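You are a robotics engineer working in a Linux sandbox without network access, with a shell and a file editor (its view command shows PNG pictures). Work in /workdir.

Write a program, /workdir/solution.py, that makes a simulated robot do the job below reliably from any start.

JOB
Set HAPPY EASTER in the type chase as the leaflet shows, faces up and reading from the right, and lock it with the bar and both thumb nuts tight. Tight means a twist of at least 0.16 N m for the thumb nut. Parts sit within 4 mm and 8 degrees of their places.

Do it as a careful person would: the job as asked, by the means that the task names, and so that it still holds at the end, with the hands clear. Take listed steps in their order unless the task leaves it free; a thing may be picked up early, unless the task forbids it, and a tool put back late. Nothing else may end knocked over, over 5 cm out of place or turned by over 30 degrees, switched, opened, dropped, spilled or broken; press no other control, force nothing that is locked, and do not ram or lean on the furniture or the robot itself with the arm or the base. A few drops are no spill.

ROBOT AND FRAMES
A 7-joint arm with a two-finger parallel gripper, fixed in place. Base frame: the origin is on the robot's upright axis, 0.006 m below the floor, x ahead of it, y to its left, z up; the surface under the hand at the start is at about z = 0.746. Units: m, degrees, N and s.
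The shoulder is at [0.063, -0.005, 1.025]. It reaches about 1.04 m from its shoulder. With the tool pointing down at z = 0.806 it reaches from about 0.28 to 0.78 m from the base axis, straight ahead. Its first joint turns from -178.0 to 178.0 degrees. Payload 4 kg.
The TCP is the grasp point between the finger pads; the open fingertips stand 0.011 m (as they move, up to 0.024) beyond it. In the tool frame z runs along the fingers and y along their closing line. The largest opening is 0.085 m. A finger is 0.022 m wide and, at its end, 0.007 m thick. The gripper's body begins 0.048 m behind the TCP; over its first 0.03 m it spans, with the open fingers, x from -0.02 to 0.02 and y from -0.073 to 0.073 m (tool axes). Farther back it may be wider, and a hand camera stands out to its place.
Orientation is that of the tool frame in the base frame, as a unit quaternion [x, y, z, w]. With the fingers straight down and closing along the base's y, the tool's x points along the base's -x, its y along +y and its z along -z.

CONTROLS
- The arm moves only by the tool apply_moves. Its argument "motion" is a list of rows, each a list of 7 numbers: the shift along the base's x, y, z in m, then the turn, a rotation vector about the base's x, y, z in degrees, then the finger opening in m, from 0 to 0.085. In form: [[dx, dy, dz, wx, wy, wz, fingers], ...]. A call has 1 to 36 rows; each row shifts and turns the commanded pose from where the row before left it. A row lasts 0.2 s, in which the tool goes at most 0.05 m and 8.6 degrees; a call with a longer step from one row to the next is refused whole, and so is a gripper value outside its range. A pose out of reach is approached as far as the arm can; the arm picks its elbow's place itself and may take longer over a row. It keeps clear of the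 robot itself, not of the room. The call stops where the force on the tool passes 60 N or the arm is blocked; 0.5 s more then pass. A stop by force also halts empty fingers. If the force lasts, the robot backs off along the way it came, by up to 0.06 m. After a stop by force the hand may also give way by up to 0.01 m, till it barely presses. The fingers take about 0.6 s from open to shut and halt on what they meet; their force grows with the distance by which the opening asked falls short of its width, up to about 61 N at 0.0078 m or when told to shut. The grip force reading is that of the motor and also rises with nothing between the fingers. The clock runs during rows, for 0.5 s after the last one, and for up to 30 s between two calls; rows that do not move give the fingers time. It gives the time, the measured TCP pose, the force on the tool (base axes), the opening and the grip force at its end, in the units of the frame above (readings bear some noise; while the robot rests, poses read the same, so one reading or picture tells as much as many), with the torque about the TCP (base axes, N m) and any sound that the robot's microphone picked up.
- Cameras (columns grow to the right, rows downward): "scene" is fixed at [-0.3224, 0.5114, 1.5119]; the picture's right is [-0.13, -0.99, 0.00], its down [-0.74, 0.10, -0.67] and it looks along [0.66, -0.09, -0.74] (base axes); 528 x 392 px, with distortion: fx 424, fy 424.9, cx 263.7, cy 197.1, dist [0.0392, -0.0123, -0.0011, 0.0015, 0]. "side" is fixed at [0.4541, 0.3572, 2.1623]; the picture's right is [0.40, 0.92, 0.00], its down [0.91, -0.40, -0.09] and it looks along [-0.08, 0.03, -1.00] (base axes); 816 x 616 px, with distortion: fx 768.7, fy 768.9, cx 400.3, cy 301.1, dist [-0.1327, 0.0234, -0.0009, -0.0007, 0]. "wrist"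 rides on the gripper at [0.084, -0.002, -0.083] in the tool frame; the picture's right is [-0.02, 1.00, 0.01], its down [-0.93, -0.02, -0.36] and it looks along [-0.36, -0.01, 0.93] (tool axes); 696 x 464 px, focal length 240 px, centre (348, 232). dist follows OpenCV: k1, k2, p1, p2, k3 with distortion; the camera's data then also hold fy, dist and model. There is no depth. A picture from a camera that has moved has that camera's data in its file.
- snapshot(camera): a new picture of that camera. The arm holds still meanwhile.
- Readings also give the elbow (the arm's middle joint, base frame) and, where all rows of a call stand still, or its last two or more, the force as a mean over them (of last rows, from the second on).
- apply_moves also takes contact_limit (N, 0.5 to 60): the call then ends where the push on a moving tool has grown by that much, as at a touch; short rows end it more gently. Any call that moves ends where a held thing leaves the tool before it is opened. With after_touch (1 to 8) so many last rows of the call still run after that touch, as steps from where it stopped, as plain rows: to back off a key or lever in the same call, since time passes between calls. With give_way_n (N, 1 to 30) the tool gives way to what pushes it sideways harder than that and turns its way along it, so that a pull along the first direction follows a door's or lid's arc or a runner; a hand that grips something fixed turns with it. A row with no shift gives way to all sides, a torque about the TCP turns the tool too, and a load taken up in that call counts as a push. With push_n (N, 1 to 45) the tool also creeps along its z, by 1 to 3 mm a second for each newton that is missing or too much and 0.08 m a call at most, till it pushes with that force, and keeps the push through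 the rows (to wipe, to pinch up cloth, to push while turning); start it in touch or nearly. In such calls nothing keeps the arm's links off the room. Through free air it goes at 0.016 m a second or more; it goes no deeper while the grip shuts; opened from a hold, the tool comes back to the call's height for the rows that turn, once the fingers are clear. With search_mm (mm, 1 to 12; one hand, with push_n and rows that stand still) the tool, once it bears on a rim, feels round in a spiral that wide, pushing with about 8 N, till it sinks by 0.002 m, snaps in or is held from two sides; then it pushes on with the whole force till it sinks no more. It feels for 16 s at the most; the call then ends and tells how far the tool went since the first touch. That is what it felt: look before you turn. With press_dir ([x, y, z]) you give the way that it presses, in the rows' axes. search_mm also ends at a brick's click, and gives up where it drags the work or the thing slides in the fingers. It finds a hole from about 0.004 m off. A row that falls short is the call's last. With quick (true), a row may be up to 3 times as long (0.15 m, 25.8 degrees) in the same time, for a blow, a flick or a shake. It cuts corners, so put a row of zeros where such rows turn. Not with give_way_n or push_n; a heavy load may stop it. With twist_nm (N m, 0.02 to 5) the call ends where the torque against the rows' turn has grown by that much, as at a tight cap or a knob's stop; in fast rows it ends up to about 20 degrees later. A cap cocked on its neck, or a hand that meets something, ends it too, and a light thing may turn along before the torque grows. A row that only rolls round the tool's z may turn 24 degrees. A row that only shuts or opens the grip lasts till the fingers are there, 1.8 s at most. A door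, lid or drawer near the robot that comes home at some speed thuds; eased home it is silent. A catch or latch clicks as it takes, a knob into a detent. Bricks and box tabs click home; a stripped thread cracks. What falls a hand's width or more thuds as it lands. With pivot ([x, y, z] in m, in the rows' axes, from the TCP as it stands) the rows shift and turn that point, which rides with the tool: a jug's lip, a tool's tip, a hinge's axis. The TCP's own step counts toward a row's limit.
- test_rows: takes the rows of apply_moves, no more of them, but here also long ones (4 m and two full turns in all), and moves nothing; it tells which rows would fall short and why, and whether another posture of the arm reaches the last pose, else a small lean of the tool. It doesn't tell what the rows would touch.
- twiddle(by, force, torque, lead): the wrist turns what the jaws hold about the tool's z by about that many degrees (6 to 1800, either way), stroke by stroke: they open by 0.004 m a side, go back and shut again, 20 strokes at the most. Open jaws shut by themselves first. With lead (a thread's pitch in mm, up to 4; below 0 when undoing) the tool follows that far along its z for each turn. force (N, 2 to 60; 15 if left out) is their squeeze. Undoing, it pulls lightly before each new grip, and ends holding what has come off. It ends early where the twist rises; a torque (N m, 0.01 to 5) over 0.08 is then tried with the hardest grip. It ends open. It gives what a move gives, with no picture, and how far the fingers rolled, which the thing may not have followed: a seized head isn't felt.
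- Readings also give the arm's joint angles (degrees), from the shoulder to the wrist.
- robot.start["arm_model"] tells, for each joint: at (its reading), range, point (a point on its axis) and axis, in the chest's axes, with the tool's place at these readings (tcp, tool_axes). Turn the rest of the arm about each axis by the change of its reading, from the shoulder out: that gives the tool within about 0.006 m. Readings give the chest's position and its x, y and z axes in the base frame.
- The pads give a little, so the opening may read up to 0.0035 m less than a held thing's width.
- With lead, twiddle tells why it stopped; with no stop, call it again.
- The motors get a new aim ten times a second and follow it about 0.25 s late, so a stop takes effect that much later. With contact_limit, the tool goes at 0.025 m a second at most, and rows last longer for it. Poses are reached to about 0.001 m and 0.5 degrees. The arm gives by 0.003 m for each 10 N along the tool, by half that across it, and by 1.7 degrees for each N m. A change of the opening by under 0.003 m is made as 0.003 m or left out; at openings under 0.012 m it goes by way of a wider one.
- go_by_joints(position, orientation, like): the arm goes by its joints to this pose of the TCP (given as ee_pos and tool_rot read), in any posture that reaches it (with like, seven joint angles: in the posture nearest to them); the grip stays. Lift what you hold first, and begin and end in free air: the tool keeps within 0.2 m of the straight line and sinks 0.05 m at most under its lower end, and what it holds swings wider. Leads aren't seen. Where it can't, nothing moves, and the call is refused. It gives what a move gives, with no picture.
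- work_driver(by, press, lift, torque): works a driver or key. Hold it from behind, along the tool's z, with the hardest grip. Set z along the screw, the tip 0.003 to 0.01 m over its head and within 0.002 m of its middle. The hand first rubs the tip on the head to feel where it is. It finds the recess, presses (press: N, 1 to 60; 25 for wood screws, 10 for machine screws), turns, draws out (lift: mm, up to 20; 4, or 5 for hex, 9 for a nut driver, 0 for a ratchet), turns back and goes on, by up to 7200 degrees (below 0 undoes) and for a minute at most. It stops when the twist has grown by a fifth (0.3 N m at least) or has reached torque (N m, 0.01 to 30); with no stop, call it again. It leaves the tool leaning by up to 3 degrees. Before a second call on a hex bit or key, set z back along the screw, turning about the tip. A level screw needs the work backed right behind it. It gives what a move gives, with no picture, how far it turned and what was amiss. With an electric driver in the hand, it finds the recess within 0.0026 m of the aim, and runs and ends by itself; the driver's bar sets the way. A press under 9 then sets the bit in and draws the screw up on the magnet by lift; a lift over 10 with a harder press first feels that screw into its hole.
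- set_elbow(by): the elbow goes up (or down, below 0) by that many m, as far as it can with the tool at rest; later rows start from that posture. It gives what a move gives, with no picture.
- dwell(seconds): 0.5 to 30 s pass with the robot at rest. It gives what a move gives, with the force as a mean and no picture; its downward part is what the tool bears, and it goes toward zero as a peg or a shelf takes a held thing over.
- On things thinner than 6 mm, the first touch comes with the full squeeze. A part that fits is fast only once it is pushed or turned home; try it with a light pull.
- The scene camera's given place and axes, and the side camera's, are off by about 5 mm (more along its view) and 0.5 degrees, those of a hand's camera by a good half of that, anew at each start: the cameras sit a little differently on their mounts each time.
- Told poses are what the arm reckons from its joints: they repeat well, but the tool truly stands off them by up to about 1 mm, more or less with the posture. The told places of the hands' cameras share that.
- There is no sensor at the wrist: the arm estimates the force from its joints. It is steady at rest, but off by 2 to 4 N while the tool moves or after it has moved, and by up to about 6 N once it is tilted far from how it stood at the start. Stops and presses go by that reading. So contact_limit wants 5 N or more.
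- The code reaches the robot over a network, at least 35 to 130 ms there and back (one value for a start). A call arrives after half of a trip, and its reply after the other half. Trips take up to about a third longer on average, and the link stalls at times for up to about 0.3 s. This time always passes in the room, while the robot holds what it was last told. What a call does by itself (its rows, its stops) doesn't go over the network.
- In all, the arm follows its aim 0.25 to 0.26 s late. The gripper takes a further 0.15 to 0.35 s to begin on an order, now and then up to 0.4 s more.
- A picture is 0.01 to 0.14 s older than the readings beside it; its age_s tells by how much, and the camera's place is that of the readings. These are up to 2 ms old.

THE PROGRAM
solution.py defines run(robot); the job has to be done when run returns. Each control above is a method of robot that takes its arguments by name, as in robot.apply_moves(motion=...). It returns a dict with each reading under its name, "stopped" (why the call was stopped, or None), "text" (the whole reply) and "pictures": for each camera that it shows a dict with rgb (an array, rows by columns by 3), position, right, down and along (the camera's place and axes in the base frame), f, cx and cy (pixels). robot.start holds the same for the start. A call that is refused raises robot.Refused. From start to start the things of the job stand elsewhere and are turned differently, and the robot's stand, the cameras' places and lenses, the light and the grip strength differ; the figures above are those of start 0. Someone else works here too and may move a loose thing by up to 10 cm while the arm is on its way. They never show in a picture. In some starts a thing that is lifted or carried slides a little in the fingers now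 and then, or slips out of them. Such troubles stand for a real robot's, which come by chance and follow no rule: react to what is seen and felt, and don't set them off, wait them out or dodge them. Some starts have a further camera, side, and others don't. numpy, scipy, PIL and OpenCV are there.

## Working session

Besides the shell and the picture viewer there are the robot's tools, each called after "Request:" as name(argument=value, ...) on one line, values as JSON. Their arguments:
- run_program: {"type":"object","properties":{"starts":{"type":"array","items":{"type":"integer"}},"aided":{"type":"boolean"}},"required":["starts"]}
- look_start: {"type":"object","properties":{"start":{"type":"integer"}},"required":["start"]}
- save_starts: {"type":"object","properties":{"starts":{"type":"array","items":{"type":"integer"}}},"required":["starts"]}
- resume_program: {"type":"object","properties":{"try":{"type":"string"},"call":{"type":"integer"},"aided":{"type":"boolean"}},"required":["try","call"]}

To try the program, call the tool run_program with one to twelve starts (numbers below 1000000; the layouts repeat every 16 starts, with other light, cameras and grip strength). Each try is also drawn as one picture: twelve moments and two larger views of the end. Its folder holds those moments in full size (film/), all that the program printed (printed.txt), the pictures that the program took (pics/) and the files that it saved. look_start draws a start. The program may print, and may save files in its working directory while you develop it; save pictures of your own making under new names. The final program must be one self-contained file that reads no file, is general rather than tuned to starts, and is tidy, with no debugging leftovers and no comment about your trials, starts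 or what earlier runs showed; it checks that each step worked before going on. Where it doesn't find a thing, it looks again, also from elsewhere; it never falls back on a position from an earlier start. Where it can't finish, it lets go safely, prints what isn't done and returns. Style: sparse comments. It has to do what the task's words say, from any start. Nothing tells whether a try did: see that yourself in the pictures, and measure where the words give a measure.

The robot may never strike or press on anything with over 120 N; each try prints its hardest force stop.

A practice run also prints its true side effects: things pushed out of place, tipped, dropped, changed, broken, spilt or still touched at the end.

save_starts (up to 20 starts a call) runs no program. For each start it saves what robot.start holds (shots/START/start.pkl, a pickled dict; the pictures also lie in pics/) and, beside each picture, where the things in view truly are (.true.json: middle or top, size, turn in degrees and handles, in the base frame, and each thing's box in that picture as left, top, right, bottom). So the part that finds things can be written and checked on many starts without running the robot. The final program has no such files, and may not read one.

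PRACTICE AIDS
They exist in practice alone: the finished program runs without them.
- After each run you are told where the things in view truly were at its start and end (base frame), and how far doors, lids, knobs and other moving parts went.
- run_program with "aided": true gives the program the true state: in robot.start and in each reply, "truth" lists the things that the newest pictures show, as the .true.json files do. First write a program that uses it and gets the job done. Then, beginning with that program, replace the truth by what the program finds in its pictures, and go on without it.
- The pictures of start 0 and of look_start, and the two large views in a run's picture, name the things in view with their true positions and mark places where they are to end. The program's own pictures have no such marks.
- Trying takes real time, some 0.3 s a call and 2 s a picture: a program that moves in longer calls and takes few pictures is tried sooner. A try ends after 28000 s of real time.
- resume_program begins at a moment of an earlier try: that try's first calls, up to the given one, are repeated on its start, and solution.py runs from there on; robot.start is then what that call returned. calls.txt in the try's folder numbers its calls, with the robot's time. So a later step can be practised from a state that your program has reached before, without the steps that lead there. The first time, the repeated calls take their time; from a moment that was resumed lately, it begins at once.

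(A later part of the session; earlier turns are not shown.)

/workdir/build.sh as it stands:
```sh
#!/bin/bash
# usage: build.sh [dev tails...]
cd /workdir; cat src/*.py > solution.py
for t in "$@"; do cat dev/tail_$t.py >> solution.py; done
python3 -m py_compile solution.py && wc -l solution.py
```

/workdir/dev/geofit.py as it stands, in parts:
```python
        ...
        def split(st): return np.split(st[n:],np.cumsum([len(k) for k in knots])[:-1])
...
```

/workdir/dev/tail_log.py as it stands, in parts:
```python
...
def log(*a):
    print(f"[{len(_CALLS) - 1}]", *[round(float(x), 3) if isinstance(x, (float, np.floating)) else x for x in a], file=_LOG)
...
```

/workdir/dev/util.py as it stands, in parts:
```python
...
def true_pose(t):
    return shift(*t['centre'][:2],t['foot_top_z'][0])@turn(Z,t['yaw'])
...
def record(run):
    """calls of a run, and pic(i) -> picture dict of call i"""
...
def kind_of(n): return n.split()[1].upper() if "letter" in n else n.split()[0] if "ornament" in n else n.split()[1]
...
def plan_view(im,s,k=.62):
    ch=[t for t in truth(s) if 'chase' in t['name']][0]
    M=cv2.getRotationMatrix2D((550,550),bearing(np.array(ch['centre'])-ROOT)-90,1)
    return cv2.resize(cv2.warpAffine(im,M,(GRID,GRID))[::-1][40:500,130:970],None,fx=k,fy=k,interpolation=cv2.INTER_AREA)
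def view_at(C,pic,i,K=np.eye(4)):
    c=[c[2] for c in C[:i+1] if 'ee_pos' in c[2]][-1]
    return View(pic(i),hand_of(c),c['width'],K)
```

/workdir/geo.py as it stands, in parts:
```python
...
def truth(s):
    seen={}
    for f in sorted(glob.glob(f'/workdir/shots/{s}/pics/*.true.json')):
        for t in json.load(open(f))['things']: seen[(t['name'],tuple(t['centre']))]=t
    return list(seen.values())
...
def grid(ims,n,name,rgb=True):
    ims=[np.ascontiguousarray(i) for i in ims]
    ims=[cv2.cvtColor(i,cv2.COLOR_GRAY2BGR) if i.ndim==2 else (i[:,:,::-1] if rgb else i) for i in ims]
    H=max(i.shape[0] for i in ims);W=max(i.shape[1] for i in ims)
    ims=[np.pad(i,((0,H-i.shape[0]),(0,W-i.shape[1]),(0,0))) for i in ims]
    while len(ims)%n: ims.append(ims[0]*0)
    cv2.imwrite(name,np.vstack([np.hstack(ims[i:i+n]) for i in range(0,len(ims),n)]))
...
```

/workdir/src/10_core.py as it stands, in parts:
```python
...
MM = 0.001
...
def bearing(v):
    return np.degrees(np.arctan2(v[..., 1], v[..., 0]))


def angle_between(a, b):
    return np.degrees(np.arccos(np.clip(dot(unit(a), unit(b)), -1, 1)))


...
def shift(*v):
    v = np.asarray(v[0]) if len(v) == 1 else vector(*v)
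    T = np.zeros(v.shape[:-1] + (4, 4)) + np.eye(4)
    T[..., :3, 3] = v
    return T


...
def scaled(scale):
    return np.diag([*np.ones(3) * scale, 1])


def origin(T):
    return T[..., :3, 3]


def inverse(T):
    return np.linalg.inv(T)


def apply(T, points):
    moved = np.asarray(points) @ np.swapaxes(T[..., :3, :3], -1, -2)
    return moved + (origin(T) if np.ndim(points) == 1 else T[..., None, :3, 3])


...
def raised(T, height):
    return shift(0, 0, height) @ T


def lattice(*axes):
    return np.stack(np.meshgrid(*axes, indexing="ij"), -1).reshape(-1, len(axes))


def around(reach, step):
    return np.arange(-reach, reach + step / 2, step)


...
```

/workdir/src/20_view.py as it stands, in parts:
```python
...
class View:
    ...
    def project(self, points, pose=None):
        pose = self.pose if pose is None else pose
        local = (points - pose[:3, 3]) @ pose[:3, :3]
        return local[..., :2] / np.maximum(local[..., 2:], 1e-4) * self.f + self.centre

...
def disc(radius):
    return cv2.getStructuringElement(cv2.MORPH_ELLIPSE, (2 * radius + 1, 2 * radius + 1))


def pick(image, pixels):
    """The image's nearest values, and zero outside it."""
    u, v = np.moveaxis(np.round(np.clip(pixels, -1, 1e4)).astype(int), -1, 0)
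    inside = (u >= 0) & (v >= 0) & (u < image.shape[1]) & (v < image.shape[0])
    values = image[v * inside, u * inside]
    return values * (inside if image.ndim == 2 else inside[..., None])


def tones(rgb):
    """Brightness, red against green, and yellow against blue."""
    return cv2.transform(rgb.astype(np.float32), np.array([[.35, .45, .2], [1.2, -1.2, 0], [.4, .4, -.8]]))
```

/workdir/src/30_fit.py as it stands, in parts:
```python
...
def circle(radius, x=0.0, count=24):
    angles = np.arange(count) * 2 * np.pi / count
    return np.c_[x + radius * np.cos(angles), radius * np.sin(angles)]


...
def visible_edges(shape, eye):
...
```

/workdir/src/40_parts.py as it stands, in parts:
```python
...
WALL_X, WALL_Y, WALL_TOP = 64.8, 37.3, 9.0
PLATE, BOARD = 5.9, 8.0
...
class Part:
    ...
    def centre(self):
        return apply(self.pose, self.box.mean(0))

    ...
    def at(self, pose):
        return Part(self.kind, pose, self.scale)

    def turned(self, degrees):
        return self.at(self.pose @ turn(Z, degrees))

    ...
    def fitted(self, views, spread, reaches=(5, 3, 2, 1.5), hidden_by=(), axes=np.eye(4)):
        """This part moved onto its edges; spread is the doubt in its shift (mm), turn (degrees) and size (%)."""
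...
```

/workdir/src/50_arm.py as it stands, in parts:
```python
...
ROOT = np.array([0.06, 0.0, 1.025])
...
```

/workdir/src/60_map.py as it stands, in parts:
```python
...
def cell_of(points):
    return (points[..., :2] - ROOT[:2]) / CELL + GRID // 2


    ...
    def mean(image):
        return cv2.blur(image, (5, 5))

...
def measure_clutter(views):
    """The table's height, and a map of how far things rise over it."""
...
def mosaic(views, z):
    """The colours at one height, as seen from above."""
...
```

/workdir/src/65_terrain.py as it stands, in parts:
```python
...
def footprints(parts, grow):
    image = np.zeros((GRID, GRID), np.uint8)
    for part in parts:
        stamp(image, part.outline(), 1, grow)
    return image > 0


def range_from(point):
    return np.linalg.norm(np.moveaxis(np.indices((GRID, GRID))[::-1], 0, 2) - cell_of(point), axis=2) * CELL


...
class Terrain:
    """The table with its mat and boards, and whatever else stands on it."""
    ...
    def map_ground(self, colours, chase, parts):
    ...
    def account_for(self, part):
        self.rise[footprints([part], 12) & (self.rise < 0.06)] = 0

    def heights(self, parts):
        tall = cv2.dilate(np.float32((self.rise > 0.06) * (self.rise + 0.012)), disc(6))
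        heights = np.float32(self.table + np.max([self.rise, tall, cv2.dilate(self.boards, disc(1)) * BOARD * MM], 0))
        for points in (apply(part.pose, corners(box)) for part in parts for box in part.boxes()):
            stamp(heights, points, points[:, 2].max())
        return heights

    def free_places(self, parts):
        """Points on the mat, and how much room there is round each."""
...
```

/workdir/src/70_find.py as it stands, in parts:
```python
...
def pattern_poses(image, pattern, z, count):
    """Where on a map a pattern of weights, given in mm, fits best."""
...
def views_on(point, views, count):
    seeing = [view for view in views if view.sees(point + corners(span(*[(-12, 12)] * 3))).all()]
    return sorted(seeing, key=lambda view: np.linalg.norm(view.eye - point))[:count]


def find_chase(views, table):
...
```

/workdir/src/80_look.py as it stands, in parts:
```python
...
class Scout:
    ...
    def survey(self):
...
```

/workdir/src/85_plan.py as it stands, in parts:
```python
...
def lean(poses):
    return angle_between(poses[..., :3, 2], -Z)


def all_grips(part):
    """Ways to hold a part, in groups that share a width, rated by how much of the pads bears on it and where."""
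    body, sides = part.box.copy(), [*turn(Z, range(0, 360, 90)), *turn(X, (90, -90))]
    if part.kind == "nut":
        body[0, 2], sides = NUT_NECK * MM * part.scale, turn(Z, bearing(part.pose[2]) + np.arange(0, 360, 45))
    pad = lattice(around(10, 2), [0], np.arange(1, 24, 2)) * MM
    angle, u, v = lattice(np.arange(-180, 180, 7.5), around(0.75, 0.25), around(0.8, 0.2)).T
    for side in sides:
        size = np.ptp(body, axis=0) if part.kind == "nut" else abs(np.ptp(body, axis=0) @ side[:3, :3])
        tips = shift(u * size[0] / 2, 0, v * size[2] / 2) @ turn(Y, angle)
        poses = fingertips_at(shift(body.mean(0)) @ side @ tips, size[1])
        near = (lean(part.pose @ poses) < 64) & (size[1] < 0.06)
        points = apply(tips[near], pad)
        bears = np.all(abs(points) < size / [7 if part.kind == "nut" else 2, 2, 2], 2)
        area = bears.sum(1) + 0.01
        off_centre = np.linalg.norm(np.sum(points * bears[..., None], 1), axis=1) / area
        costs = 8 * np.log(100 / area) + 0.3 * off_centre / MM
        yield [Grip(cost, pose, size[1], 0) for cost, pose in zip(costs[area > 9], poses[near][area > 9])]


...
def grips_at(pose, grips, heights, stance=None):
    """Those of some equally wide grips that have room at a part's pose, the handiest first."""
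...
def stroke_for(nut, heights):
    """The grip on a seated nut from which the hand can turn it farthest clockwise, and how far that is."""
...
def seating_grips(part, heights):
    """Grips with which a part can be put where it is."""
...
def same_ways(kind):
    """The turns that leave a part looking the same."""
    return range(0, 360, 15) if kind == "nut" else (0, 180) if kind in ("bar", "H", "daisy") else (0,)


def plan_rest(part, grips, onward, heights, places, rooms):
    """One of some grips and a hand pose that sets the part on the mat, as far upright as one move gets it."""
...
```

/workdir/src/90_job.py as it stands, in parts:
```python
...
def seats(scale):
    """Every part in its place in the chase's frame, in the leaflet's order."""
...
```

View /workdir/v/a.jpg

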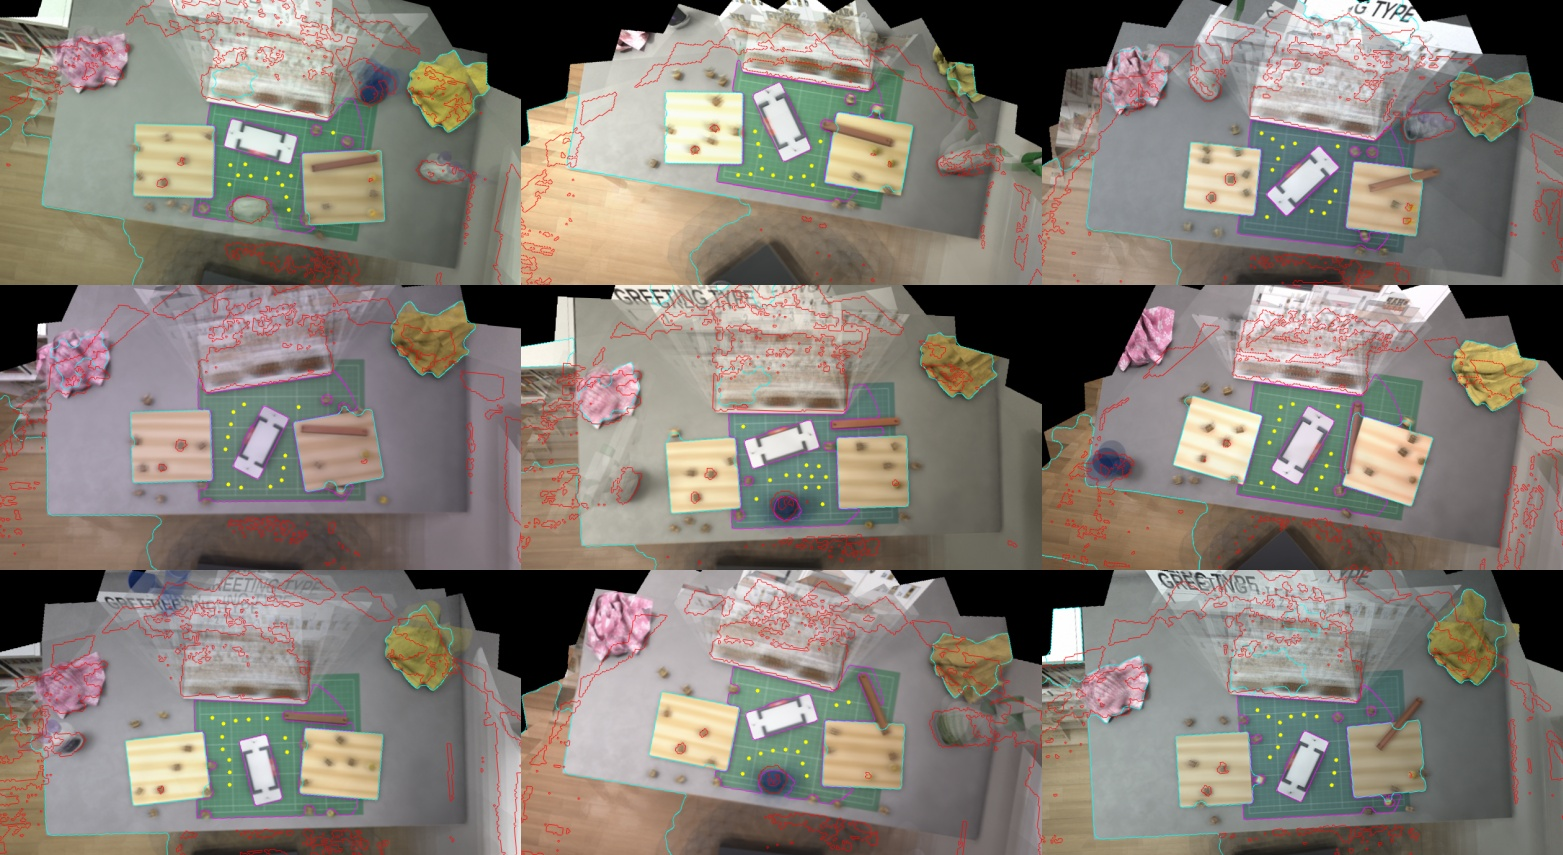

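```bash
cd /workdir && cat > dev/t7.py <<'E'
from dev.util import *
for s in map(int,sys.argv[1:]):
    V,cal,close,(table,rise)=survey(s)
    T=truth(s); ch=T[0]; scale=ch['size'][0]/.232
    table=ch['foot_top_z'][0]
    chase=Part('chase',raised(true_pose(ch),PLATE*MM),scale)
    loose=[Part(kind_of(t['name']),true_pose(t),scale) for t in T[1:] if t['tilt']<5]
    ter=Terrain(table,rise.copy())
    for p in loose: ter.account_for(p)
    ter.map_ground(mosaic(V,table+5*MM),chase,loose)
    out=[]
    for seat in seats(scale):
        t0=time.time()
        cands=[p for p in loose if p.kind==seat.kind]
        try:
            if seat.kind=='nut':
                g,sw=stroke_for(seat.at(chase.pose@seat.pose),ter.heights([chase,*loose])); out.append(f'nut {sw} {lean(g.pose):.0f}'); continue
            if not cands: continue
            part=cands[0]; loose.remove(part)
            H=ter.heights([chase,*loose])
            onward=seating_grips(seat.at(chase.pose@seat.pose),H)
            direct=[g for way in same_ways(part.kind) for g in grips_at(part.turned(way).pose,onward,H)]
            r=f'{seat.kind}:{len(onward)}/{len(direct)}'
            if not direct:
                by={}
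                for grip in sorted((g for gs in all_grips(part) for g in grips_at(part.pose,gs,H)),key=lambda g:g.cost): by.setdefault(grip.pose[:3,:3].tobytes(),[]).append(grip)
                grips=[g for gr in by.values() for g in gr[:13:4]]
                g,hand=plan_rest(part,grips,onward,H,*ter.free_places([chase,*loose]))
                r+=f' REST({len(grips)} lean {lean(part.pose@g.pose):.0f}->{lean(hand):.0f} tilt {part.at(hand@inverse(g.pose)).tilt:.0f} {time.time()-t0:.0f}s)'
            out.append(r)
        except Mishap as e: out.append(f'{seat.kind} !! {e}')
    print(s,' '.join(out))
E
time python3 -m dev.t7 7 16 18 21 24 25 26 27 28 31
```

```text
7 bar:382/732 daisy:12/24 H:12/0 REST(16 lean 15->15 tilt 0 1s) A:12/2 P:12/12 P:12/0 REST(30 lean 0->0 tilt 0 1s) Y:12/12 daisy:12/24 E:12/11 A:12/12 S:12/12 T:12/4 E:12/12 R:12/6 egg:12/12 nut 312 0 nut 312 0
16 bar:276/552 daisy !! there is no way to take it and set it down H:12/8 A:12/10 P:12/6 P:12/8 Y:8/8 daisy:8/0 REST(40 lean 8->8 tilt 0 0s) E:12/0 REST(46 lean 38->38 tilt 0 1s) S:12/12 T:12/12 E:12/12 R:12/8 egg:8/0 REST(68 lean 23->22 tilt 0 1s) nut 312 0 nut 120 6
18 bar:343/638 daisy:12/12 H:12/0 REST(73 lean 8->8 tilt 0 1s) A:12/12 P:12/12 P:12/0 REST(41 lean 0->0 tilt 0 1s) Y:12/12 daisy:12/17 E:12/12 A:12/12 S:12/12 T:12/0 REST(24 lean 0->0 tilt 0 1s) E:12/12 R:12/0 REST(75 lean 15->15 tilt 0 1s) egg:12/6 nut 312 0 nut 312 0
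21 bar:314/628 daisy:12/24 A:12/0 REST(92 lean 15->15 tilt 0 1s) P:12/12 P:12/12 Y:12/12 daisy:12/24 E:12/12 A:12/6 S:12/10 E:12/12 R:12/8 egg:12/12 nut 312 0 nut 312 0
24 bar:375/368 daisy:12/24 H:12/24 A:12/12 P:12/12 Y:12/8 daisy:12/24 E:12/12 A:12/12 S:12/6 T:12/12 E:12/8 R:10/10 egg:8/8 nut 312 0 nut 120 0
25 daisy:12/5 H:12/12 A:12/12 P:12/12 P:12/8 Y:12/6 daisy:12/12 E:12/6 A:12/12 S:12/4 R:12/12 egg:12/12 nut 312 0 nut 312 0
26 bar:164/142 daisy:8/10 H:8/16 A:8/8 P:8/8 P:8/8 Y:5/5 daisy:6/6 E:11/11 A:12/0 REST(38 lean 0->0 tilt 0 1s) S:12/12 T:12/12 E:12/12 R:12/12 egg:8/8 nut 312 0 nut 312 0
27 bar:358/473 daisy:12/21 H:12/24 A:12/0 REST(32 lean 23->23 tilt 0 0s) P:12/10 P:12/0 REST(39 lean 23->23 tilt 0 1s) Y:12/8 daisy:12/0 REST(15 lean 22->23 tilt 0 1s) E:12/12 A:12/8 S:12/12 T:12/12 E:12/12 R:12/6 egg:10/8 nut 312 0 nut 120 0
28 bar:263/284 daisy:12/24 H:12/20 A:12/12 P:12/12 P:12/12 Y:12/6 daisy:12/24 E:12/12 A:12/0 REST(73 lean 0->0 tilt 0 1s) T:12/4 E:12/10 R:12/12 egg:12/10 nut 312 0 nut 312 0
31 bar:320/220 daisy:12/24 A:12/12 P:12/0 REST(93 lean 0->0 tilt 0 1s) P:12/8 Y:12/12 E:12/10 A:12/12 S:12/12 T:12/8 E:12/12 R:12/12 egg:12/12 nut 312 0 nut 312 0/workdir/src/20_view.py:11: RuntimeWarning: invalid value encountered in sqrt
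  return np.sqrt(0.0572 ** 2 - (opening / 2 - 0.006) ** 2) - 0.0332

real	0m28.442s
user	0m29.224s
sys	0m0.591s
```

```bash
cd /workdir && python3 - <<'E'
import re
p='src/85_plan.py'; s=open(p).read()
s=s.replace("""        tips = shift(u * size[0] / 2""","""        if size[1] > 0.06:
            continue
        tips = shift(u * size[0] / 2""").replace("near = (lean(part.pose @ poses) < 64) & (size[1] < 0.06)","near = lean(part.pose @ poses) < 64")
open(p,'w').write(s)
E
./build.sh log job
```

```text
1810 solution.py
```

Request:
run_program(starts=[18,21])

```text
start 18: the program ran to its end; ended at 67 s after 51 calls; force stops 0; side effects: none; picture: runs/017_start18/film.png
truly, at the start (base frame, m): type chase middle [0.498, 0.004, 0.751], turned 133.0 degrees; daisy ornament block middle [0.593, 0.315, 0.756], turned 142.0 degrees; letter h block middle [0.59, -0.217, 0.749], turned 136.0 degrees; letter a block middle [0.328, 0.276, 0.749], turned -66.0 degrees; letter p block middle [0.345, 0.375, 0.749], turned 81.0 degrees; letter p block middle [0.274, -0.257, 0.749], turned 96.0 degrees; letter y block middle [0.424, -0.291, 0.756], turned -116.0 degrees; daisy ornament block middle [0.325, -0.196, 0.749], turned 112.0 degrees; letter e block middle [0.585, 0.214, 0.756], turned -75.0 degrees; letter a block middle [0.517, 0.187, 0.756], turned -117.0 degrees; letter s block middle [0.457, 0.186, 0.756], turned -65.0 degrees; letter t block middle [0.278, -0.184, 0.749], turned -118.0 degrees; letter e block middle [0.558, 0.316, 0.756], turned -8.0 degrees; letter r block middle [0.592, -0.162, 0.749], turned -53.0 degrees; egg ornament block middle [0.658, 0.223, 0.749], turned 105.0 degrees; lock bar middle [0.504, -0.317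, 0.751], turned -75.0 degrees
truly, at the end (base frame, m): type chase middle [0.498, 0.004, 0.751], turned 133.0 degrees; daisy ornament block middle [0.593, 0.315, 0.756], turned 142.0 degrees; letter h block middle [0.59, -0.217, 0.749], turned 136.0 degrees; letter a block middle [0.328, 0.276, 0.749], turned -66.0 degrees; letter p block middle [0.345, 0.375, 0.749], turned 81.0 degrees; letter p block middle [0.274, -0.257, 0.749], turned 96.0 degrees; letter y block middle [0.424, -0.291, 0.756], turned -116.0 degrees; daisy ornament block middle [0.325, -0.196, 0.749], turned 112.0 degrees; letter e block middle [0.585, 0.214, 0.756], turned -75.0 degrees; letter a block middle [0.517, 0.187, 0.756], turned -117.0 degrees; letter s block middle [0.457, 0.186, 0.756], turned -65.0 degrees; letter t block middle [0.278, -0.184, 0.749], turned -118.0 degrees; letter e block middle [0.558, 0.316, 0.756], turned -8.0 degrees; letter r block middle [0.592, -0.162, 0.749], turned -53.0 degrees; egg ornament block middle [0.658, 0.223, 0.749], turned 105.0 degrees; lock bar middle [0.504, -0.317, 0.751], turned -75.0 degrees
Stopped: there is no clear way for the hand. Not in place: bar, daisy, daisy, H, A, A, P, P, Y, E, E, S, T, R, egg, nut, nut.

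start 21: the program ran to its end; ended at 691 s after 452 calls; force stops 0; side effects: none; picture: runs/017_start21/film.png
truly, at the start (base frame, m): type chase middle [0.571, 0.049, 0.748], turned 159.0 degrees; daisy ornament block middle [0.514, -0.141, 0.754], turned 141.0 degrees; letter h block middle [0.438, -0.22, 0.745], turned 166.0 degrees; letter a block middle [0.668, 0.424, 0.747], turned -98.0 degrees; letter p block middle [0.359, 0.353, 0.747], turned -99.0 degrees; letter p block middle [0.534, 0.446, 0.754], turned 87.0 degrees; letter y block middle [0.45, 0.418, 0.754], turned -81.0 degrees; daisy ornament block middle [0.692, -0.256, 0.754], turned -121.0 degrees; letter e block middle [0.371, 0.425, 0.747], turned 10.0 degrees; letter a block middle [0.455, -0.186, 0.754], turned 163.0 degrees; letter s block middle [0.363, 0.206, 0.747], turned 22.0 degrees; letter t block middle [0.703, -0.204, 0.75], turned -49.0 degrees; letter e block middle [0.54, 0.235, 0.754], turned -135.0 degrees; letter r block middle [0.725, -0.148, 0.747], turned 19.0 degrees; egg ornament block middle [0.413, 0.223, 0.747], turned -171.0 degrees; lock bar middle [0.628, -0.182, 0.749], turned 92.0 degrees
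truly, at the end (base frame, m): type chase middle [0.571, 0.049, 0.748], turned 159.0 degrees; daisy ornament block middle [0.512, 0.047, 0.751], turned -22.0 degrees; letter h block middle [0.438, -0.22, 0.745], turned 166.0 degrees; letter a block middle [0.668, 0.424, 0.747], turned -98.0 degrees; letter p block middle [0.359, 0.353, 0.747], turned -99.0 degrees; letter p block middle [0.534, 0.446, 0.754], turned 87.0 degrees; letter y block middle [0.45, 0.418, 0.754], turned -81.0 degrees; daisy ornament block middle [0.692, -0.256, 0.754], turned -121.0 degrees; letter e block middle [0.393, 0.345, 0.747], turned 9.0 degrees; letter a block middle [0.455, -0.186, 0.754], turned 163.0 degrees; letter s block middle [0.363, 0.206, 0.747], turned 22.0 degrees; letter t block middle [0.703, -0.204, 0.75], turned -49.0 degrees; letter e block middle [0.54, 0.235, 0.754], turned -135.0 degrees; letter r block middle [0.725, -0.148, 0.747], turned 19.0 degrees; egg ornament block middle [0.413, 0.223, 0.747], turned -171.0 degrees; lock bar middle [0.57, 0.049, 0.746], turned 158.0 degrees
Stopped: H: there is no clear way for the hand. Not in place: daisy, H, A, A, P, P, Y, E, E, S, T, R, egg, nut, nut.
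```

```bash
cd /workdir && cut -c1-260 runs/017_start18/log.txt; cut -c1-220 runs/017_start21/log.txt
```

```text
[1] overview 0 t=0
[3]    go_by_joints {'position': [0.43046810156041226, 0.15084225444557675, 1.145], 'like': [22.154513929085432, 10, 0, 85, 0, 80, 0], 'orientation': [0.9810327158678649, 0.1920665972370207, 0.025689245754522368, -0.005029440851309179]}  [-1.3, 0.6, 0.0] 
[51]   calibrate  -> False (array([0., 0., 0., 0., 0., 0.]), 'chase(820.4 571.9 741.3 yaw -175.9 tilt 0.0) s0.00', array([1.01]))
[51] overview 25 t=67
[51] !! overview 25 there is no clear way for the hand
[51]   recover  -> None [  32   60   23   25  -20   95 -135]
[51]   recover  -> None [  32   60   23   25  -20   95 -135]
[51]   recover  -> None [  32   60   23   25  -20   95 -135]
[51] real 60.768 cpu 16.058
[1] overview 0 t=0
[3]    go_by_joints {'position': [0.4526566333805103, 0.07629395953995016, 1.145], 'like': [10.995675153270607, 10, 0, 85, 0, 80, 0], 'orientation': [0.9950587163559169, 0.09577535372632093, 0.026056529503231868, -0.0025
[63]   calibrate  -> True (array([-0.01,  1.23,  5.16,  0.14,  0.14,  0.05]), 'chase(571.3 48.5 741.2 yaw 158.6 tilt 0.0) s0.00', np.float64(0.9564068858676308))
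[67]   identify [ 426 -356  750] True -> nut(424.2 -358.4 735.2 yaw -0.6 tilt 0.0) s0.86 
[73]   identify [ 440 -220  750] True -> daisy(424.2 -229.0 742.2 yaw 175.1 tilt 95.6) s0.63 
[77]   identify [ 560 -288  750] True -> nut(562.7 -287.6 743.8 yaw -0.3 tilt 0.0) s0.81 
[77]   identify [ 454 -188  750] True -> A(455.1 -186.2 743.2 yaw 163.7 tilt 0.0) s0.84 
[79]   identify [ 692 -258  750] True -> daisy(692.2 -256.1 743.1 yaw -121.6 tilt 0.0) s0.92 
[81]   identify [ 704 -202  750] True -> T(699.8 -206.9 739.5 yaw -48.8 tilt 23.3) s0.87 
[81]   identify [ 514 -142  750] True -> daisy(514.7 -141.4 743.2 yaw -38.8 tilt 0.0) s0.90 
[81]   identify [ 722 -148  750] True -> R(724.8 -148.1 735.2 yaw 19.4 tilt 0.0) s0.89 
[85]   identify [540 232 750] True -> E(539.7 235.4 743.4 yaw -134.3 tilt 0.0) s0.89 
[87]   identify [414 224 750] True -> egg(413.4 223.2 735.7 yaw -171.0 tilt 0.0) s0.87 
[89]   identify [532 302 750] True -> N(534.0 303.9 743.4 yaw -81.4 tilt 0.0) s0.88 
[91]   identify [364 206 750] True -> S(363.5 206.5 736.1 yaw -158.5 tilt 0.0) s0.85 
[99]   identify [666 424 750] True -> A(667.8 424.3 735.9 yaw -98.1 tilt 0.0) s0.89 
[101]   identify [460 356 750] True -> B(458.3 356.8 742.5 yaw -77.4 tilt 0.0) s0.83 
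[103]   identify [532 446 750] True -> P(533.8 446.0 743.3 yaw 86.8 tilt 0.0) s0.89 
[103]   identify [450 414 750] True -> Y(450.1 418.3 743.7 yaw -81.3 tilt 0.0) s0.83 
[105]   identify [358 352 750] True -> P(359.0 353.2 735.5 yaw -98.5 tilt 0.0) s0.93 
[107]   identify [372 424 750] True -> E(371.4 425.9 736.2 yaw 10.1 tilt 0.0) s0.93 
[111]   identify [ 914 -368  750] False -> nut(913.5 -376.6 750.0 yaw -141.0 tilt 99.6) s0.64 
[113]   identify [ 832 -462  750] False -> None 
[123]   identify [804 -80 750] False -> None 
[127]   identify [744 556 750] False -> None 
[129]   identify [666 656 750] False -> None 
[129]   identify [700 618 750] False -> None 
[129]   take_stock [571  48 752] 0.8 -> None ({'H': 1}, ['N', 'B'])
[129] install bar(0.0 0.0 0.0 yaw 0.0 tilt 0.0) s0.00 t=202
[129]   recover  -> None [52 62  5 51 -4 47 -1]
[129] take bar(628.9 -182.8 742.9 yaw 92.1 tilt 0.8) s0.97 grip(c10 w23 r14 lean0) t=202
[131]     fit bar ok s0.88 [-0.3  0.2  0.1  0.3 -0.1 -0. ]
[135]     fit bar ok s0.92 [-0.4 -0.6  0.1 -0.   0.2  0. ]
[135] put_in bar(0.0 0.0 0.0 yaw 0.0 tilt 0.0) s0.00 t=218
[137]     fit chase ok s0.55 [ 0.3  0.2  0.   0.  -0.  -0. ]
[137]     fit bar ok s0.93 [ 0.1  0.4 -0.   0.  -0.3  0. ]
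[138]    apply_moves {'contact_limit': 7}  [-0.5, -0.6, -0.5] 
[139]    apply_moves {'push_n': 6, 'search_mm': 3, 'press_dir': [0, 0, -1]}  [1.6, 0.0, 4.8] 
[140]   lower [  5 513 767 153   0   0] 0.003826 -> None [-1.2   0.14 -0.25]
[143]     fit chase ok s0.64 [-0.5 -0.2 -0.1  0.  -0.  -0.1]
[143]     fit bar ok s0.93 [-0.1 -0.1 -0.6  0.2  0.  -0. ]
[143]   in_place bar(0.0 0.0 0.0 yaw 0.0 tilt 0.0) s0.00 -> True 
[143]   advance bar(0.0 0.0 0.0 yaw 0.0 tilt 0.0) s0.00 -> True 
[143] install daisy(54.6 23.6 0.0 yaw 0.0 tilt 0.0) s0.00 t=233
[143]   recover  -> None [-11  47 -28  91  28  48 130]
[143] take daisy(514.7 -141.4 743.2 yaw -38.8 tilt 0.0) s0.90 grip(c1 w23 r14 lean0) t=233
[145]     fit daisy ok s0.86 0.95 [-0.1  0.1 -0.  -0.  -0.  -0.1]
[149]     fit daisy ok s0.67 0.8 [-0.4 -0.  -0.  -0.   0.1  0. ]
[149] put_in daisy(54.6 23.6 0.0 yaw 0.0 tilt 0.0) s0.00 t=241
[151]     fit chase ok s0.66 [-0.5  0.4  0.2 -0.   0.   0.1]
[151]     fit daisy ok s0.71 0.76 [ 0.1 -0.1  0.1 -0.   0.3  0. ]
[152]   lower [  5 461 779 -26   0   0] 0.003826 -> None [ 0.13 -0.14 -0.88]
[156]     fit chase ok s0.64 [ 0.2  0.2 -0.  -0.   0.   0. ]
[156]     fit daisy ok s0.73 0.9 [-0.3  0.   0.   0.5  0.1  0. ]
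[156]   in_place daisy(54.6 23.6 0.0 yaw 0.0 tilt 0.0) s0.00 -> True 
[156]   advance daisy(54.6 23.6 0.0 yaw 0.0 tilt 0.0) s0.00 -> True 
[156] install H(37.5 23.6 0.0 yaw 0.0 tilt 0.0) s0.00 t=254
[156]   recover  -> None [ 18  38  18 103 -17  41 -11]
[156] overview  t=254
[158]    go_by_joints {'position': [0.4526566333805103, 0.07629395953995016, 1.145], 'like': [10.995675153270607, 10, 0, 85, 0, 80, 0], 'orientation': [0.9950587163559169, 0.09577535372632093, 0.026056529503231868, -0.00
[202] search [571  49 752] 0.9 t=296
[214]   identify [ 440 -220  750] True -> N(448.6 -223.3 745.2 yaw -138.1 tilt 90.0) s0.83 
[226]   identify [534 286 750] True -> None 
[232]   identify [532 430 750] True -> None 
[238]   identify [452 402 750] False -> None 
[246]   identify [376 408 750] False -> None 
[246]   identify [660 408 750] False -> None 
[246]   identify [360 336 750] False -> None 
[248]   identify [ 428 -340  750] False -> None 
[256]   identify [420 206 750] False -> None 
[256]   take_stock [571  49 752] 0.9 -> None ({'H': 1}, ['N', 'B', 'N'])
[256] !! advance H(37.5 23.6 0.0 yaw 0.0 tilt 0.0) s0.00 it was not found
[256]   recover  -> None [ 34  26 -24 139  33  19 -27]
[256] overview  t=404
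[258]    go_by_joints {'position': [0.4526566333805103, 0.07629395953995016, 1.145], 'like': [10.995675153270607, 10, 0, 85, 0, 80, 0], 'orientation': [0.9950587163559169, 0.09577535372632093, 0.026056529503231868, -0.00
[302] search [571  49 752] 0.9 t=448
[314]   identify [ 444 -202  750] True -> None 
[326]   identify [534 286 750] True -> None 
[332]   identify [530 430 750] True -> P(533.2 430.4 761.1 yaw 97.4 tilt 65.6) s0.65 
[338]   identify [452 402 750] False -> None 
[346]   identify [660 408 750] False -> None 
[348]   identify [376 408 750] False -> None 
[348]   identify [360 336 750] False -> None 
[348]   identify [ 428 -340  750] False -> None 
[348]   identify [420 206 750] False -> egg(421.2 212.4 742.6 yaw -163.2 tilt 37.8) s0.61 
[348]   take_stock [571  49 752] 0.9 -> None ({'H': 1}, ['N', 'B', 'N'])
[348] !! advance H(37.5 23.6 0.0 yaw 0.0 tilt 0.0) s0.00 it was not found
[348]   recover  -> None [ 64  41   7  98  -7  41 -61]
[348] overview  t=532
[350]    go_by_joints {'position': [0.4526566333805103, 0.07629395953995016, 1.145], 'like': [10.995675153270607, 10, 0, 85, 0, 80, 0], 'orientation': [0.9950587163559169, 0.09577535372632093, 0.026056529503231868, -0.00
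[394] search [571  49 752] 0.9 t=582
[406]   identify [ 444 -202  750] True -> None 
[418]   identify [532 286 750] True -> None 
[422]   identify [452 402 750] True -> Y(447.9 407.1 746.3 yaw -74.8 tilt 33.1) s0.63 
[424]   identify [394 344 750] True -> E(392.7 345.2 735.6 yaw 8.9 tilt 0.0) s0.89 
[436]   identify [660 408 750] False -> None 
[436]   identify [ 428 -340  750] False -> None 
[436]   identify [420 206 750] False -> egg(411.1 208.3 735.9 yaw -174.8 tilt 40.7) s0.66 
[444]   identify [458 340 750] False -> None 
[448]   identify [ 832 -460  750] False -> None 
[452]   identify [742 554 750] False -> None 
[452]   take_stock [571  49 752] 0.9 -> None ({'H': 1}, ['N', 'B', 'N'])
[452] !! advance H(37.5 23.6 0.0 yaw 0.0 tilt 0.0) s0.00 it was not found
[452]   recover  -> None [ 42  68 -11  39  15  55 -13]
[452] overview  t=691
[452] !! overview  there is no clear way for the hand
[452]   recover  -> None [ 42  68 -11  39  15  55 -13]
[452] overview  t=691
[452] !! overview  there is no clear way for the hand
[452]   recover  -> None [ 42  68 -11  39  15  55 -13]
[452] overview  t=691
[452] !! overview  there is no clear way for the hand
[452]   recover  -> None [ 42  68 -11  39  15  55 -13]
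[452] overview  t=691
[452] !! overview  there is no clear way for the hand
[452]   recover  -> None [ 42  68 -11  39  15  55 -13]
[452] overview  t=691
[452] !! overview  there is no clear way for the hand
[452] !! install H(37.5 23.6 0.0 yaw 0.0 tilt 0.0) s0.00 H: there is no clear way for the hand
[452]   recover  -> None [ 42  68 -11  39  15  55 -13]
[452]   recover  -> None [ 42  68 -11  39  15  55 -13]
[452]   recover  -> None [ 42  68 -11  39  15  55 -13]
[452] real 553.901 cpu 115.869
```

```bash
cd /workdir && cat >> dev/util.py <<'E'
def overview_of(run):
    C,pic=record(run); V=[view_at(C,pic,i) for i in sorted(pic.files)[2:24]]
    f=f'/workdir/runs/{run}/clutter.pkl'
    if not os.path.exists(f): pickle.dump(measure_clutter(V),open(f,'wb'))
    return V,*pickle.load(open(f,'rb'))
E
cat > dev/t8.py <<'E'
from dev.util import *
import dev.util as U
for run in sys.argv[1:]:
    V,table,rise=overview_of(run); s=int(run.split('start')[1]); ch=truth(s)[0]
    f=Part.fitted; out=[]
    def g(self,*a,**k):
        r=f(self,*a,**k); out.append('%.0f:%.2f(r%.2f)'%(np.linalg.norm(r.centre[:2]-ch['centre'][:2])*1000,r.share,(rise[footprints([r],0)]>0).mean())); return r
    Part.fitted=g; find_chase(V,table); Part.fitted=f
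    print(run,'%.1f'%((table-ch['foot_top_z'][0])*1000),*out)
E
python3 -m dev.t8 017_start18 017_start21 013_start7 014_start18 014_start24 015_start25 015_start26 015_start28 015_start31 016_start16 016_start27
```

```text
017_start18 -2.0 665:0.00(r0.00) 674:0.00(r0.00) 565:0.28(r0.35) 653:0.39(r0.42) 658:0.00(r0.00) 578:0.14(r0.20)
017_start21 11.0 629:0.30(r0.05) 553:0.17(r0.32) 1:0.80(r0.00) 594:0.33(r0.15) 550:0.16(r0.58) 547:0.14(r0.18)
013_start7 -4.0 798:0.41(r0.25) 5:0.74(r0.00) 780:0.37(r0.19) 759:0.37(r0.30) 645:0.31(r0.00) 1099:0.09(r0.00)
014_start18 -2.0 667:0.00(r0.00) 637:0.36(r0.35) 555:0.24(r0.34) 1:0.78(r0.00) 546:0.27(r0.31) 553:0.24(r0.32)
014_start24 4.0 1344:0.27(r0.53) 729:0.19(r0.00) 696:0.22(r0.00) 712:0.27(r0.00) 1342:0.39(r0.29) 1298:0.21(r0.62)
015_start25 15.0 622:0.00(r0.07) 540:0.64(r0.00) 466:0.21(r0.07) 569:0.36(r0.20) 534:0.61(r0.00) 562:0.39(r0.00)
015_start26 0.0 1058:0.00(r0.06) 859:0.30(r0.05) 688:0.30(r0.01) 993:0.01(r0.27) 1078:0.40(r0.00) 873:0.17(r0.04)
015_start28 5.0 801:0.00(r0.00) 770:0.18(r0.13) 819:0.00(r0.00) 699:0.22(r0.18) 753:0.00(r0.00) 729:0.18(r0.02)
015_start31 14.0 3:0.77(r0.00) 813:0.00(r0.01) 800:0.30(r0.11) 591:0.06(r0.16) 837:0.00(r0.00) 631:0.26(r0.47)
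016_start16 10.0 1275:0.35(r0.18) 1291:0.33(r0.04) 3:0.78(r0.00) 540:0.00(r0.01) 1225:0.42(r0.05) 554:0.00(r0.00)
016_start27 5.0 614:0.37(r0.23) 560:0.28(r0.33) 714:0.00(r0.00) 719:0.00(r0.00) 726:0.00(r0.00) 2:0.80(r0.00)
```

```bash
cd /workdir && python3 - <<'E'
from dev.util import *
ims=[]
for run in '015_start25 015_start26 015_start28'.split():
    V,table,rise=overview_of(run); s=int(run.split('start')[1])
    colours=mosaic(V,table+.012)
    d=cv2.morphologyEx(np.log(colours[..., 1] + 30), cv2.MORPH_BLACKHAT, disc(6))
    ims+=[plan_view(np.uint8(np.clip(d*300,0,255)),s)]
grid(ims,3,'v/a.jpg')
E
```

```text
(no output)
```

View /workdir/v/a.jpg

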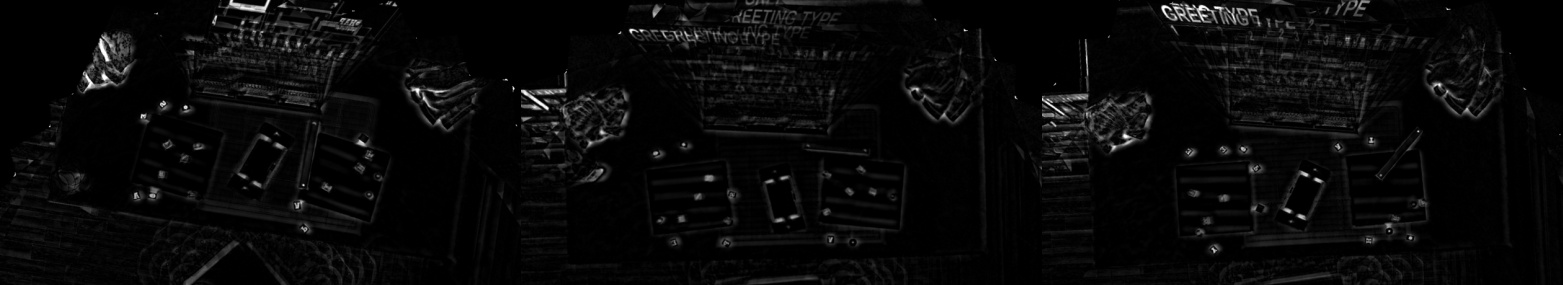

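```bash
cd /workdir && cat > dev/ed.py <<'E'
def sub(path,*pairs):
    p='/workdir/'+(path if '/' in path else 'src/'+[f for f in __import__('os').listdir('/workdir/src') if f.startswith(path)][0]); s=open(p).read()
    for a,b in zip(pairs[::2],pairs[1::2]):
        assert s.count(a)==1,(s.count(a),a[:80]); s=s.replace(a,b)
    open(p,'w').write(s)
def redef(path,name,text):
    """replace a function or method by name"""
    import re
    p='/workdir/src/'+[f for f in __import__('os').listdir('/workdir/src') if f.startswith(path)][0]; L=open(p).read().split('\n')
    i=[i for i,l in enumerate(L) if re.match(r'\s*def %s\('%name,l) and len(l)-len(l.lstrip())<=4]; assert len(i)==1,(name,i); i=i[0]
    ind=len(L[i])-len(L[i].lstrip()); j=i+1
    while j<len(L) and (not L[j].strip() or len(L[j])-len(L[j].lstrip())>ind): j+=1
    while not L[j-1].strip(): j-=1
    if not text:
        while j<len(L)-1 and not L[j].strip(): j+=1
    L[i:j]=text.strip('\n').split('\n') if text else []
    open(p,'w').write('\n'.join(L))
E
python3 - <<'E'
from dev.ed import *
redef('70','find_chase','''
def find_chase(views, table):
    def end_walls(x, y):
        return (abs(x - 68) < 7) & (y > 12) & (y < 36), (y < 36) & (x > 82) & (x < 106) | (y < 28) & (x < 56)

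    colours = mosaic(views, table + 0.01)
    dark_strips = cv2.morphologyEx(np.log(colours[..., 1] + 30), cv2.MORPH_BLACKHAT, disc(6)) * (range_from(ROOT) < 0.85)
    for pose in pattern_poses(np.minimum(dark_strips, 0.4), end_walls, table + PLATE * MM, 12):
        near = views_on(origin(pose), views, 8)
        chase = Part("chase", pose, 1.0).fitted(near, [4, 4, 10, 0, 0, 3, 5], (6, 5, 4, 3, 2, 2))
        if chase.share > 0.52 and len(near) > 1:
            label = lattice(around(25, 2), [-42], [WALL_TOP]) * MM * chase.scale
            redness = tones(colours)[..., 1]
            return max(chase, chase.turned(180), key=lambda way: pick(redness, cell_of(apply(way.pose, label))).sum())
    return None
''')
E
python3 -m dev.t8 017_start18 017_start21 013_start7 014_start18 014_start24 015_start25 015_start26 015_start28 015_start31 016_start16 016_start27
```

```text
017_start18 -2.0 1:0.79(r0.00)
017_start21 11.0 1:0.80(r0.00)
013_start7 -4.0 5:0.74(r0.00)
014_start18 -2.0 1:0.78(r0.00)
014_start24 4.0 6:0.70(r0.00)
015_start25 15.0 1:0.83(r0.00)
015_start26 0.0 3:0.83(r0.00)
015_start28 5.0 3:0.89(r0.00)
015_start31 14.0 3:0.77(r0.00)
016_start16 10.0 3:0.78(r0.00)
016_start27 5.0 2:0.80(r0.00)
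```

```bash
cd /workdir && cat >> dev/util.py <<'E'
def correction_of(run): return pickle.load(open(f'/workdir/runs/{run}/fits.pkl','rb'))[1]
def crop(view,point,parts=(),r=.035,size=250):
    u,v=view.project(point); h=view.f*r/np.linalg.norm(point-view.eye)*1.15; k=size/2/h
    im=cv2.warpAffine(view.rgb,np.array([[k,0,size/2-k*u],[0,k,size/2-k*v]]),(size,size),flags=cv2.INTER_CUBIC)
    for p in parts:
        pose=p.pose@scaled(p.scale); P,_,_,dark=visible_edges(p.shape,apply(inverse(pose),view.eye))
        for q,d in zip((view.project(apply(pose,P))-[u,v])*k+size/2,dark):
            if abs(q).max()<2000: cv2.circle(im,tuple(np.int32(q*16)),12,(0,255,255) if d else (255,0,255),-1,cv2.LINE_AA,4)
    return im
def views_in(run,a,b):
    C,pic=record(run); K=correction_of(run); out=[]
    for i in sorted(pic.files):
        if a<=i<=b: out.append(view_at(C,pic,i,K)); out[-1].call=i
    return out
E
python3 - <<'E'
from dev.util import *
V=views_in('017_start21',69,73)+views_in('017_start21',204,214)
P=np.array([.438,-.22,.745])
grid([crop(v,P) for v in V],5,'v/a.jpg')
for v in V: print(v.call,np.round(bearing(v.eye-P)),np.round(angle_between(v.eye-P,Z)),np.linalg.norm(v.eye-P).round(2))
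E
```

```text
69 -1.0 2.0 0.13
71 1.0 52.0 0.17
73 41.0 52.0 0.17
204 62.0 2.0 0.13
206 2.0 37.0 0.18
208 1.0 52.0 0.17
210 41.0 52.0 0.17
212 -81.0 52.0 0.17
214 159.0 52.0 0.22
```

View /workdir/v/a.jpg

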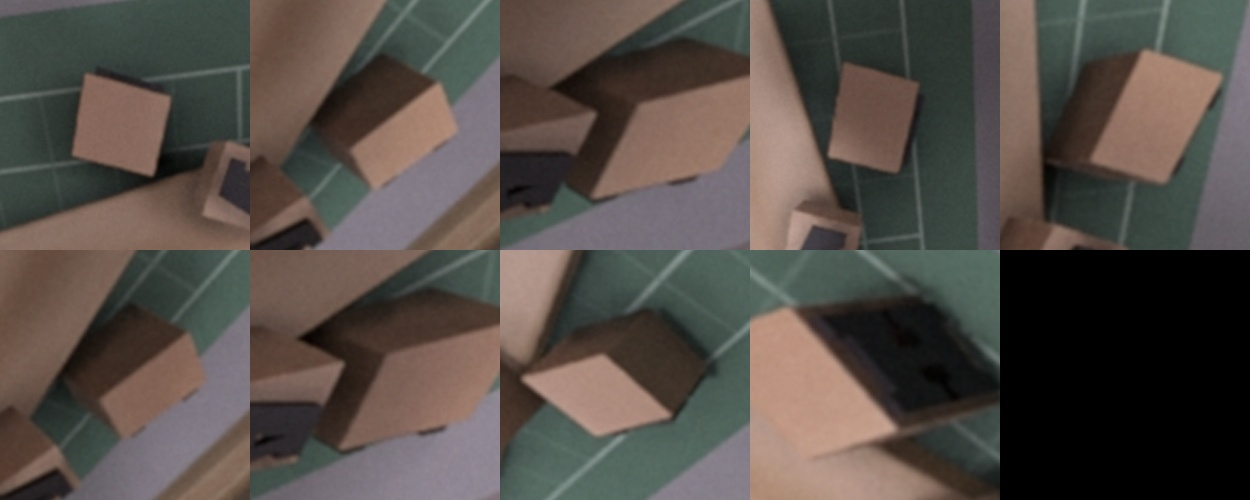

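```bash
cd /workdir && ls runs | tail -5 && grep -n "def find_chase" -A16 src/70_find.py | head -20 && ls dev
```

```text
015_start31
016_start16
016_start27
017_start18
017_start21
28:def find_chase(views, table):
29-    def end_walls(x, y):
30-        return (abs(x - 68) < 7) & (y > 12) & (y < 36), (y < 36) & (x > 82) & (x < 106) | (y < 28) & (x < 56)
31-
32-    colours = mosaic(views, table + 0.01)
33-    dark_strips = cv2.morphologyEx(np.log(colours[..., 1] + 30), cv2.MORPH_BLACKHAT, disc(6)) * (range_from(ROOT) < 0.85)
34-    for pose in pattern_poses(np.minimum(dark_strips, 0.4), end_walls, table + PLATE * MM, 12):
35-        near = views_on(origin(pose), views, 8)
36-        chase = Part("chase", pose, 1.0).fitted(near, [4, 4, 10, 0, 0, 3, 5], (6, 5, 4, 3, 2, 2))
37-        if chase.share > 0.52 and len(near) > 1:
38-            label = lattice(around(25, 2), [-42], [WALL_TOP]) * MM * chase.scale
39-            redness = tones(colours)[..., 1]
40-            return max(chase, chase.turned(180), key=lambda way: pick(redness, cell_of(apply(way.pose, label))).sum())
41-    return None
42-
43-
44-def find_bar(views, table, scale):
auto.pkl
cal2.pkl
clutter.py
ed.py
faces.py
fitchase.py
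geofit.py
glyphs.py
nutfit.py
pads.py
pic.py
s1.py
sbn.py
t1.py
t2.py
t3.py
t4.py
t5.py
t6.py
t7.py
t8.py
tail_exp1.py
tail_exp2.py
tail_job.py
tail_log.py
util.py
```

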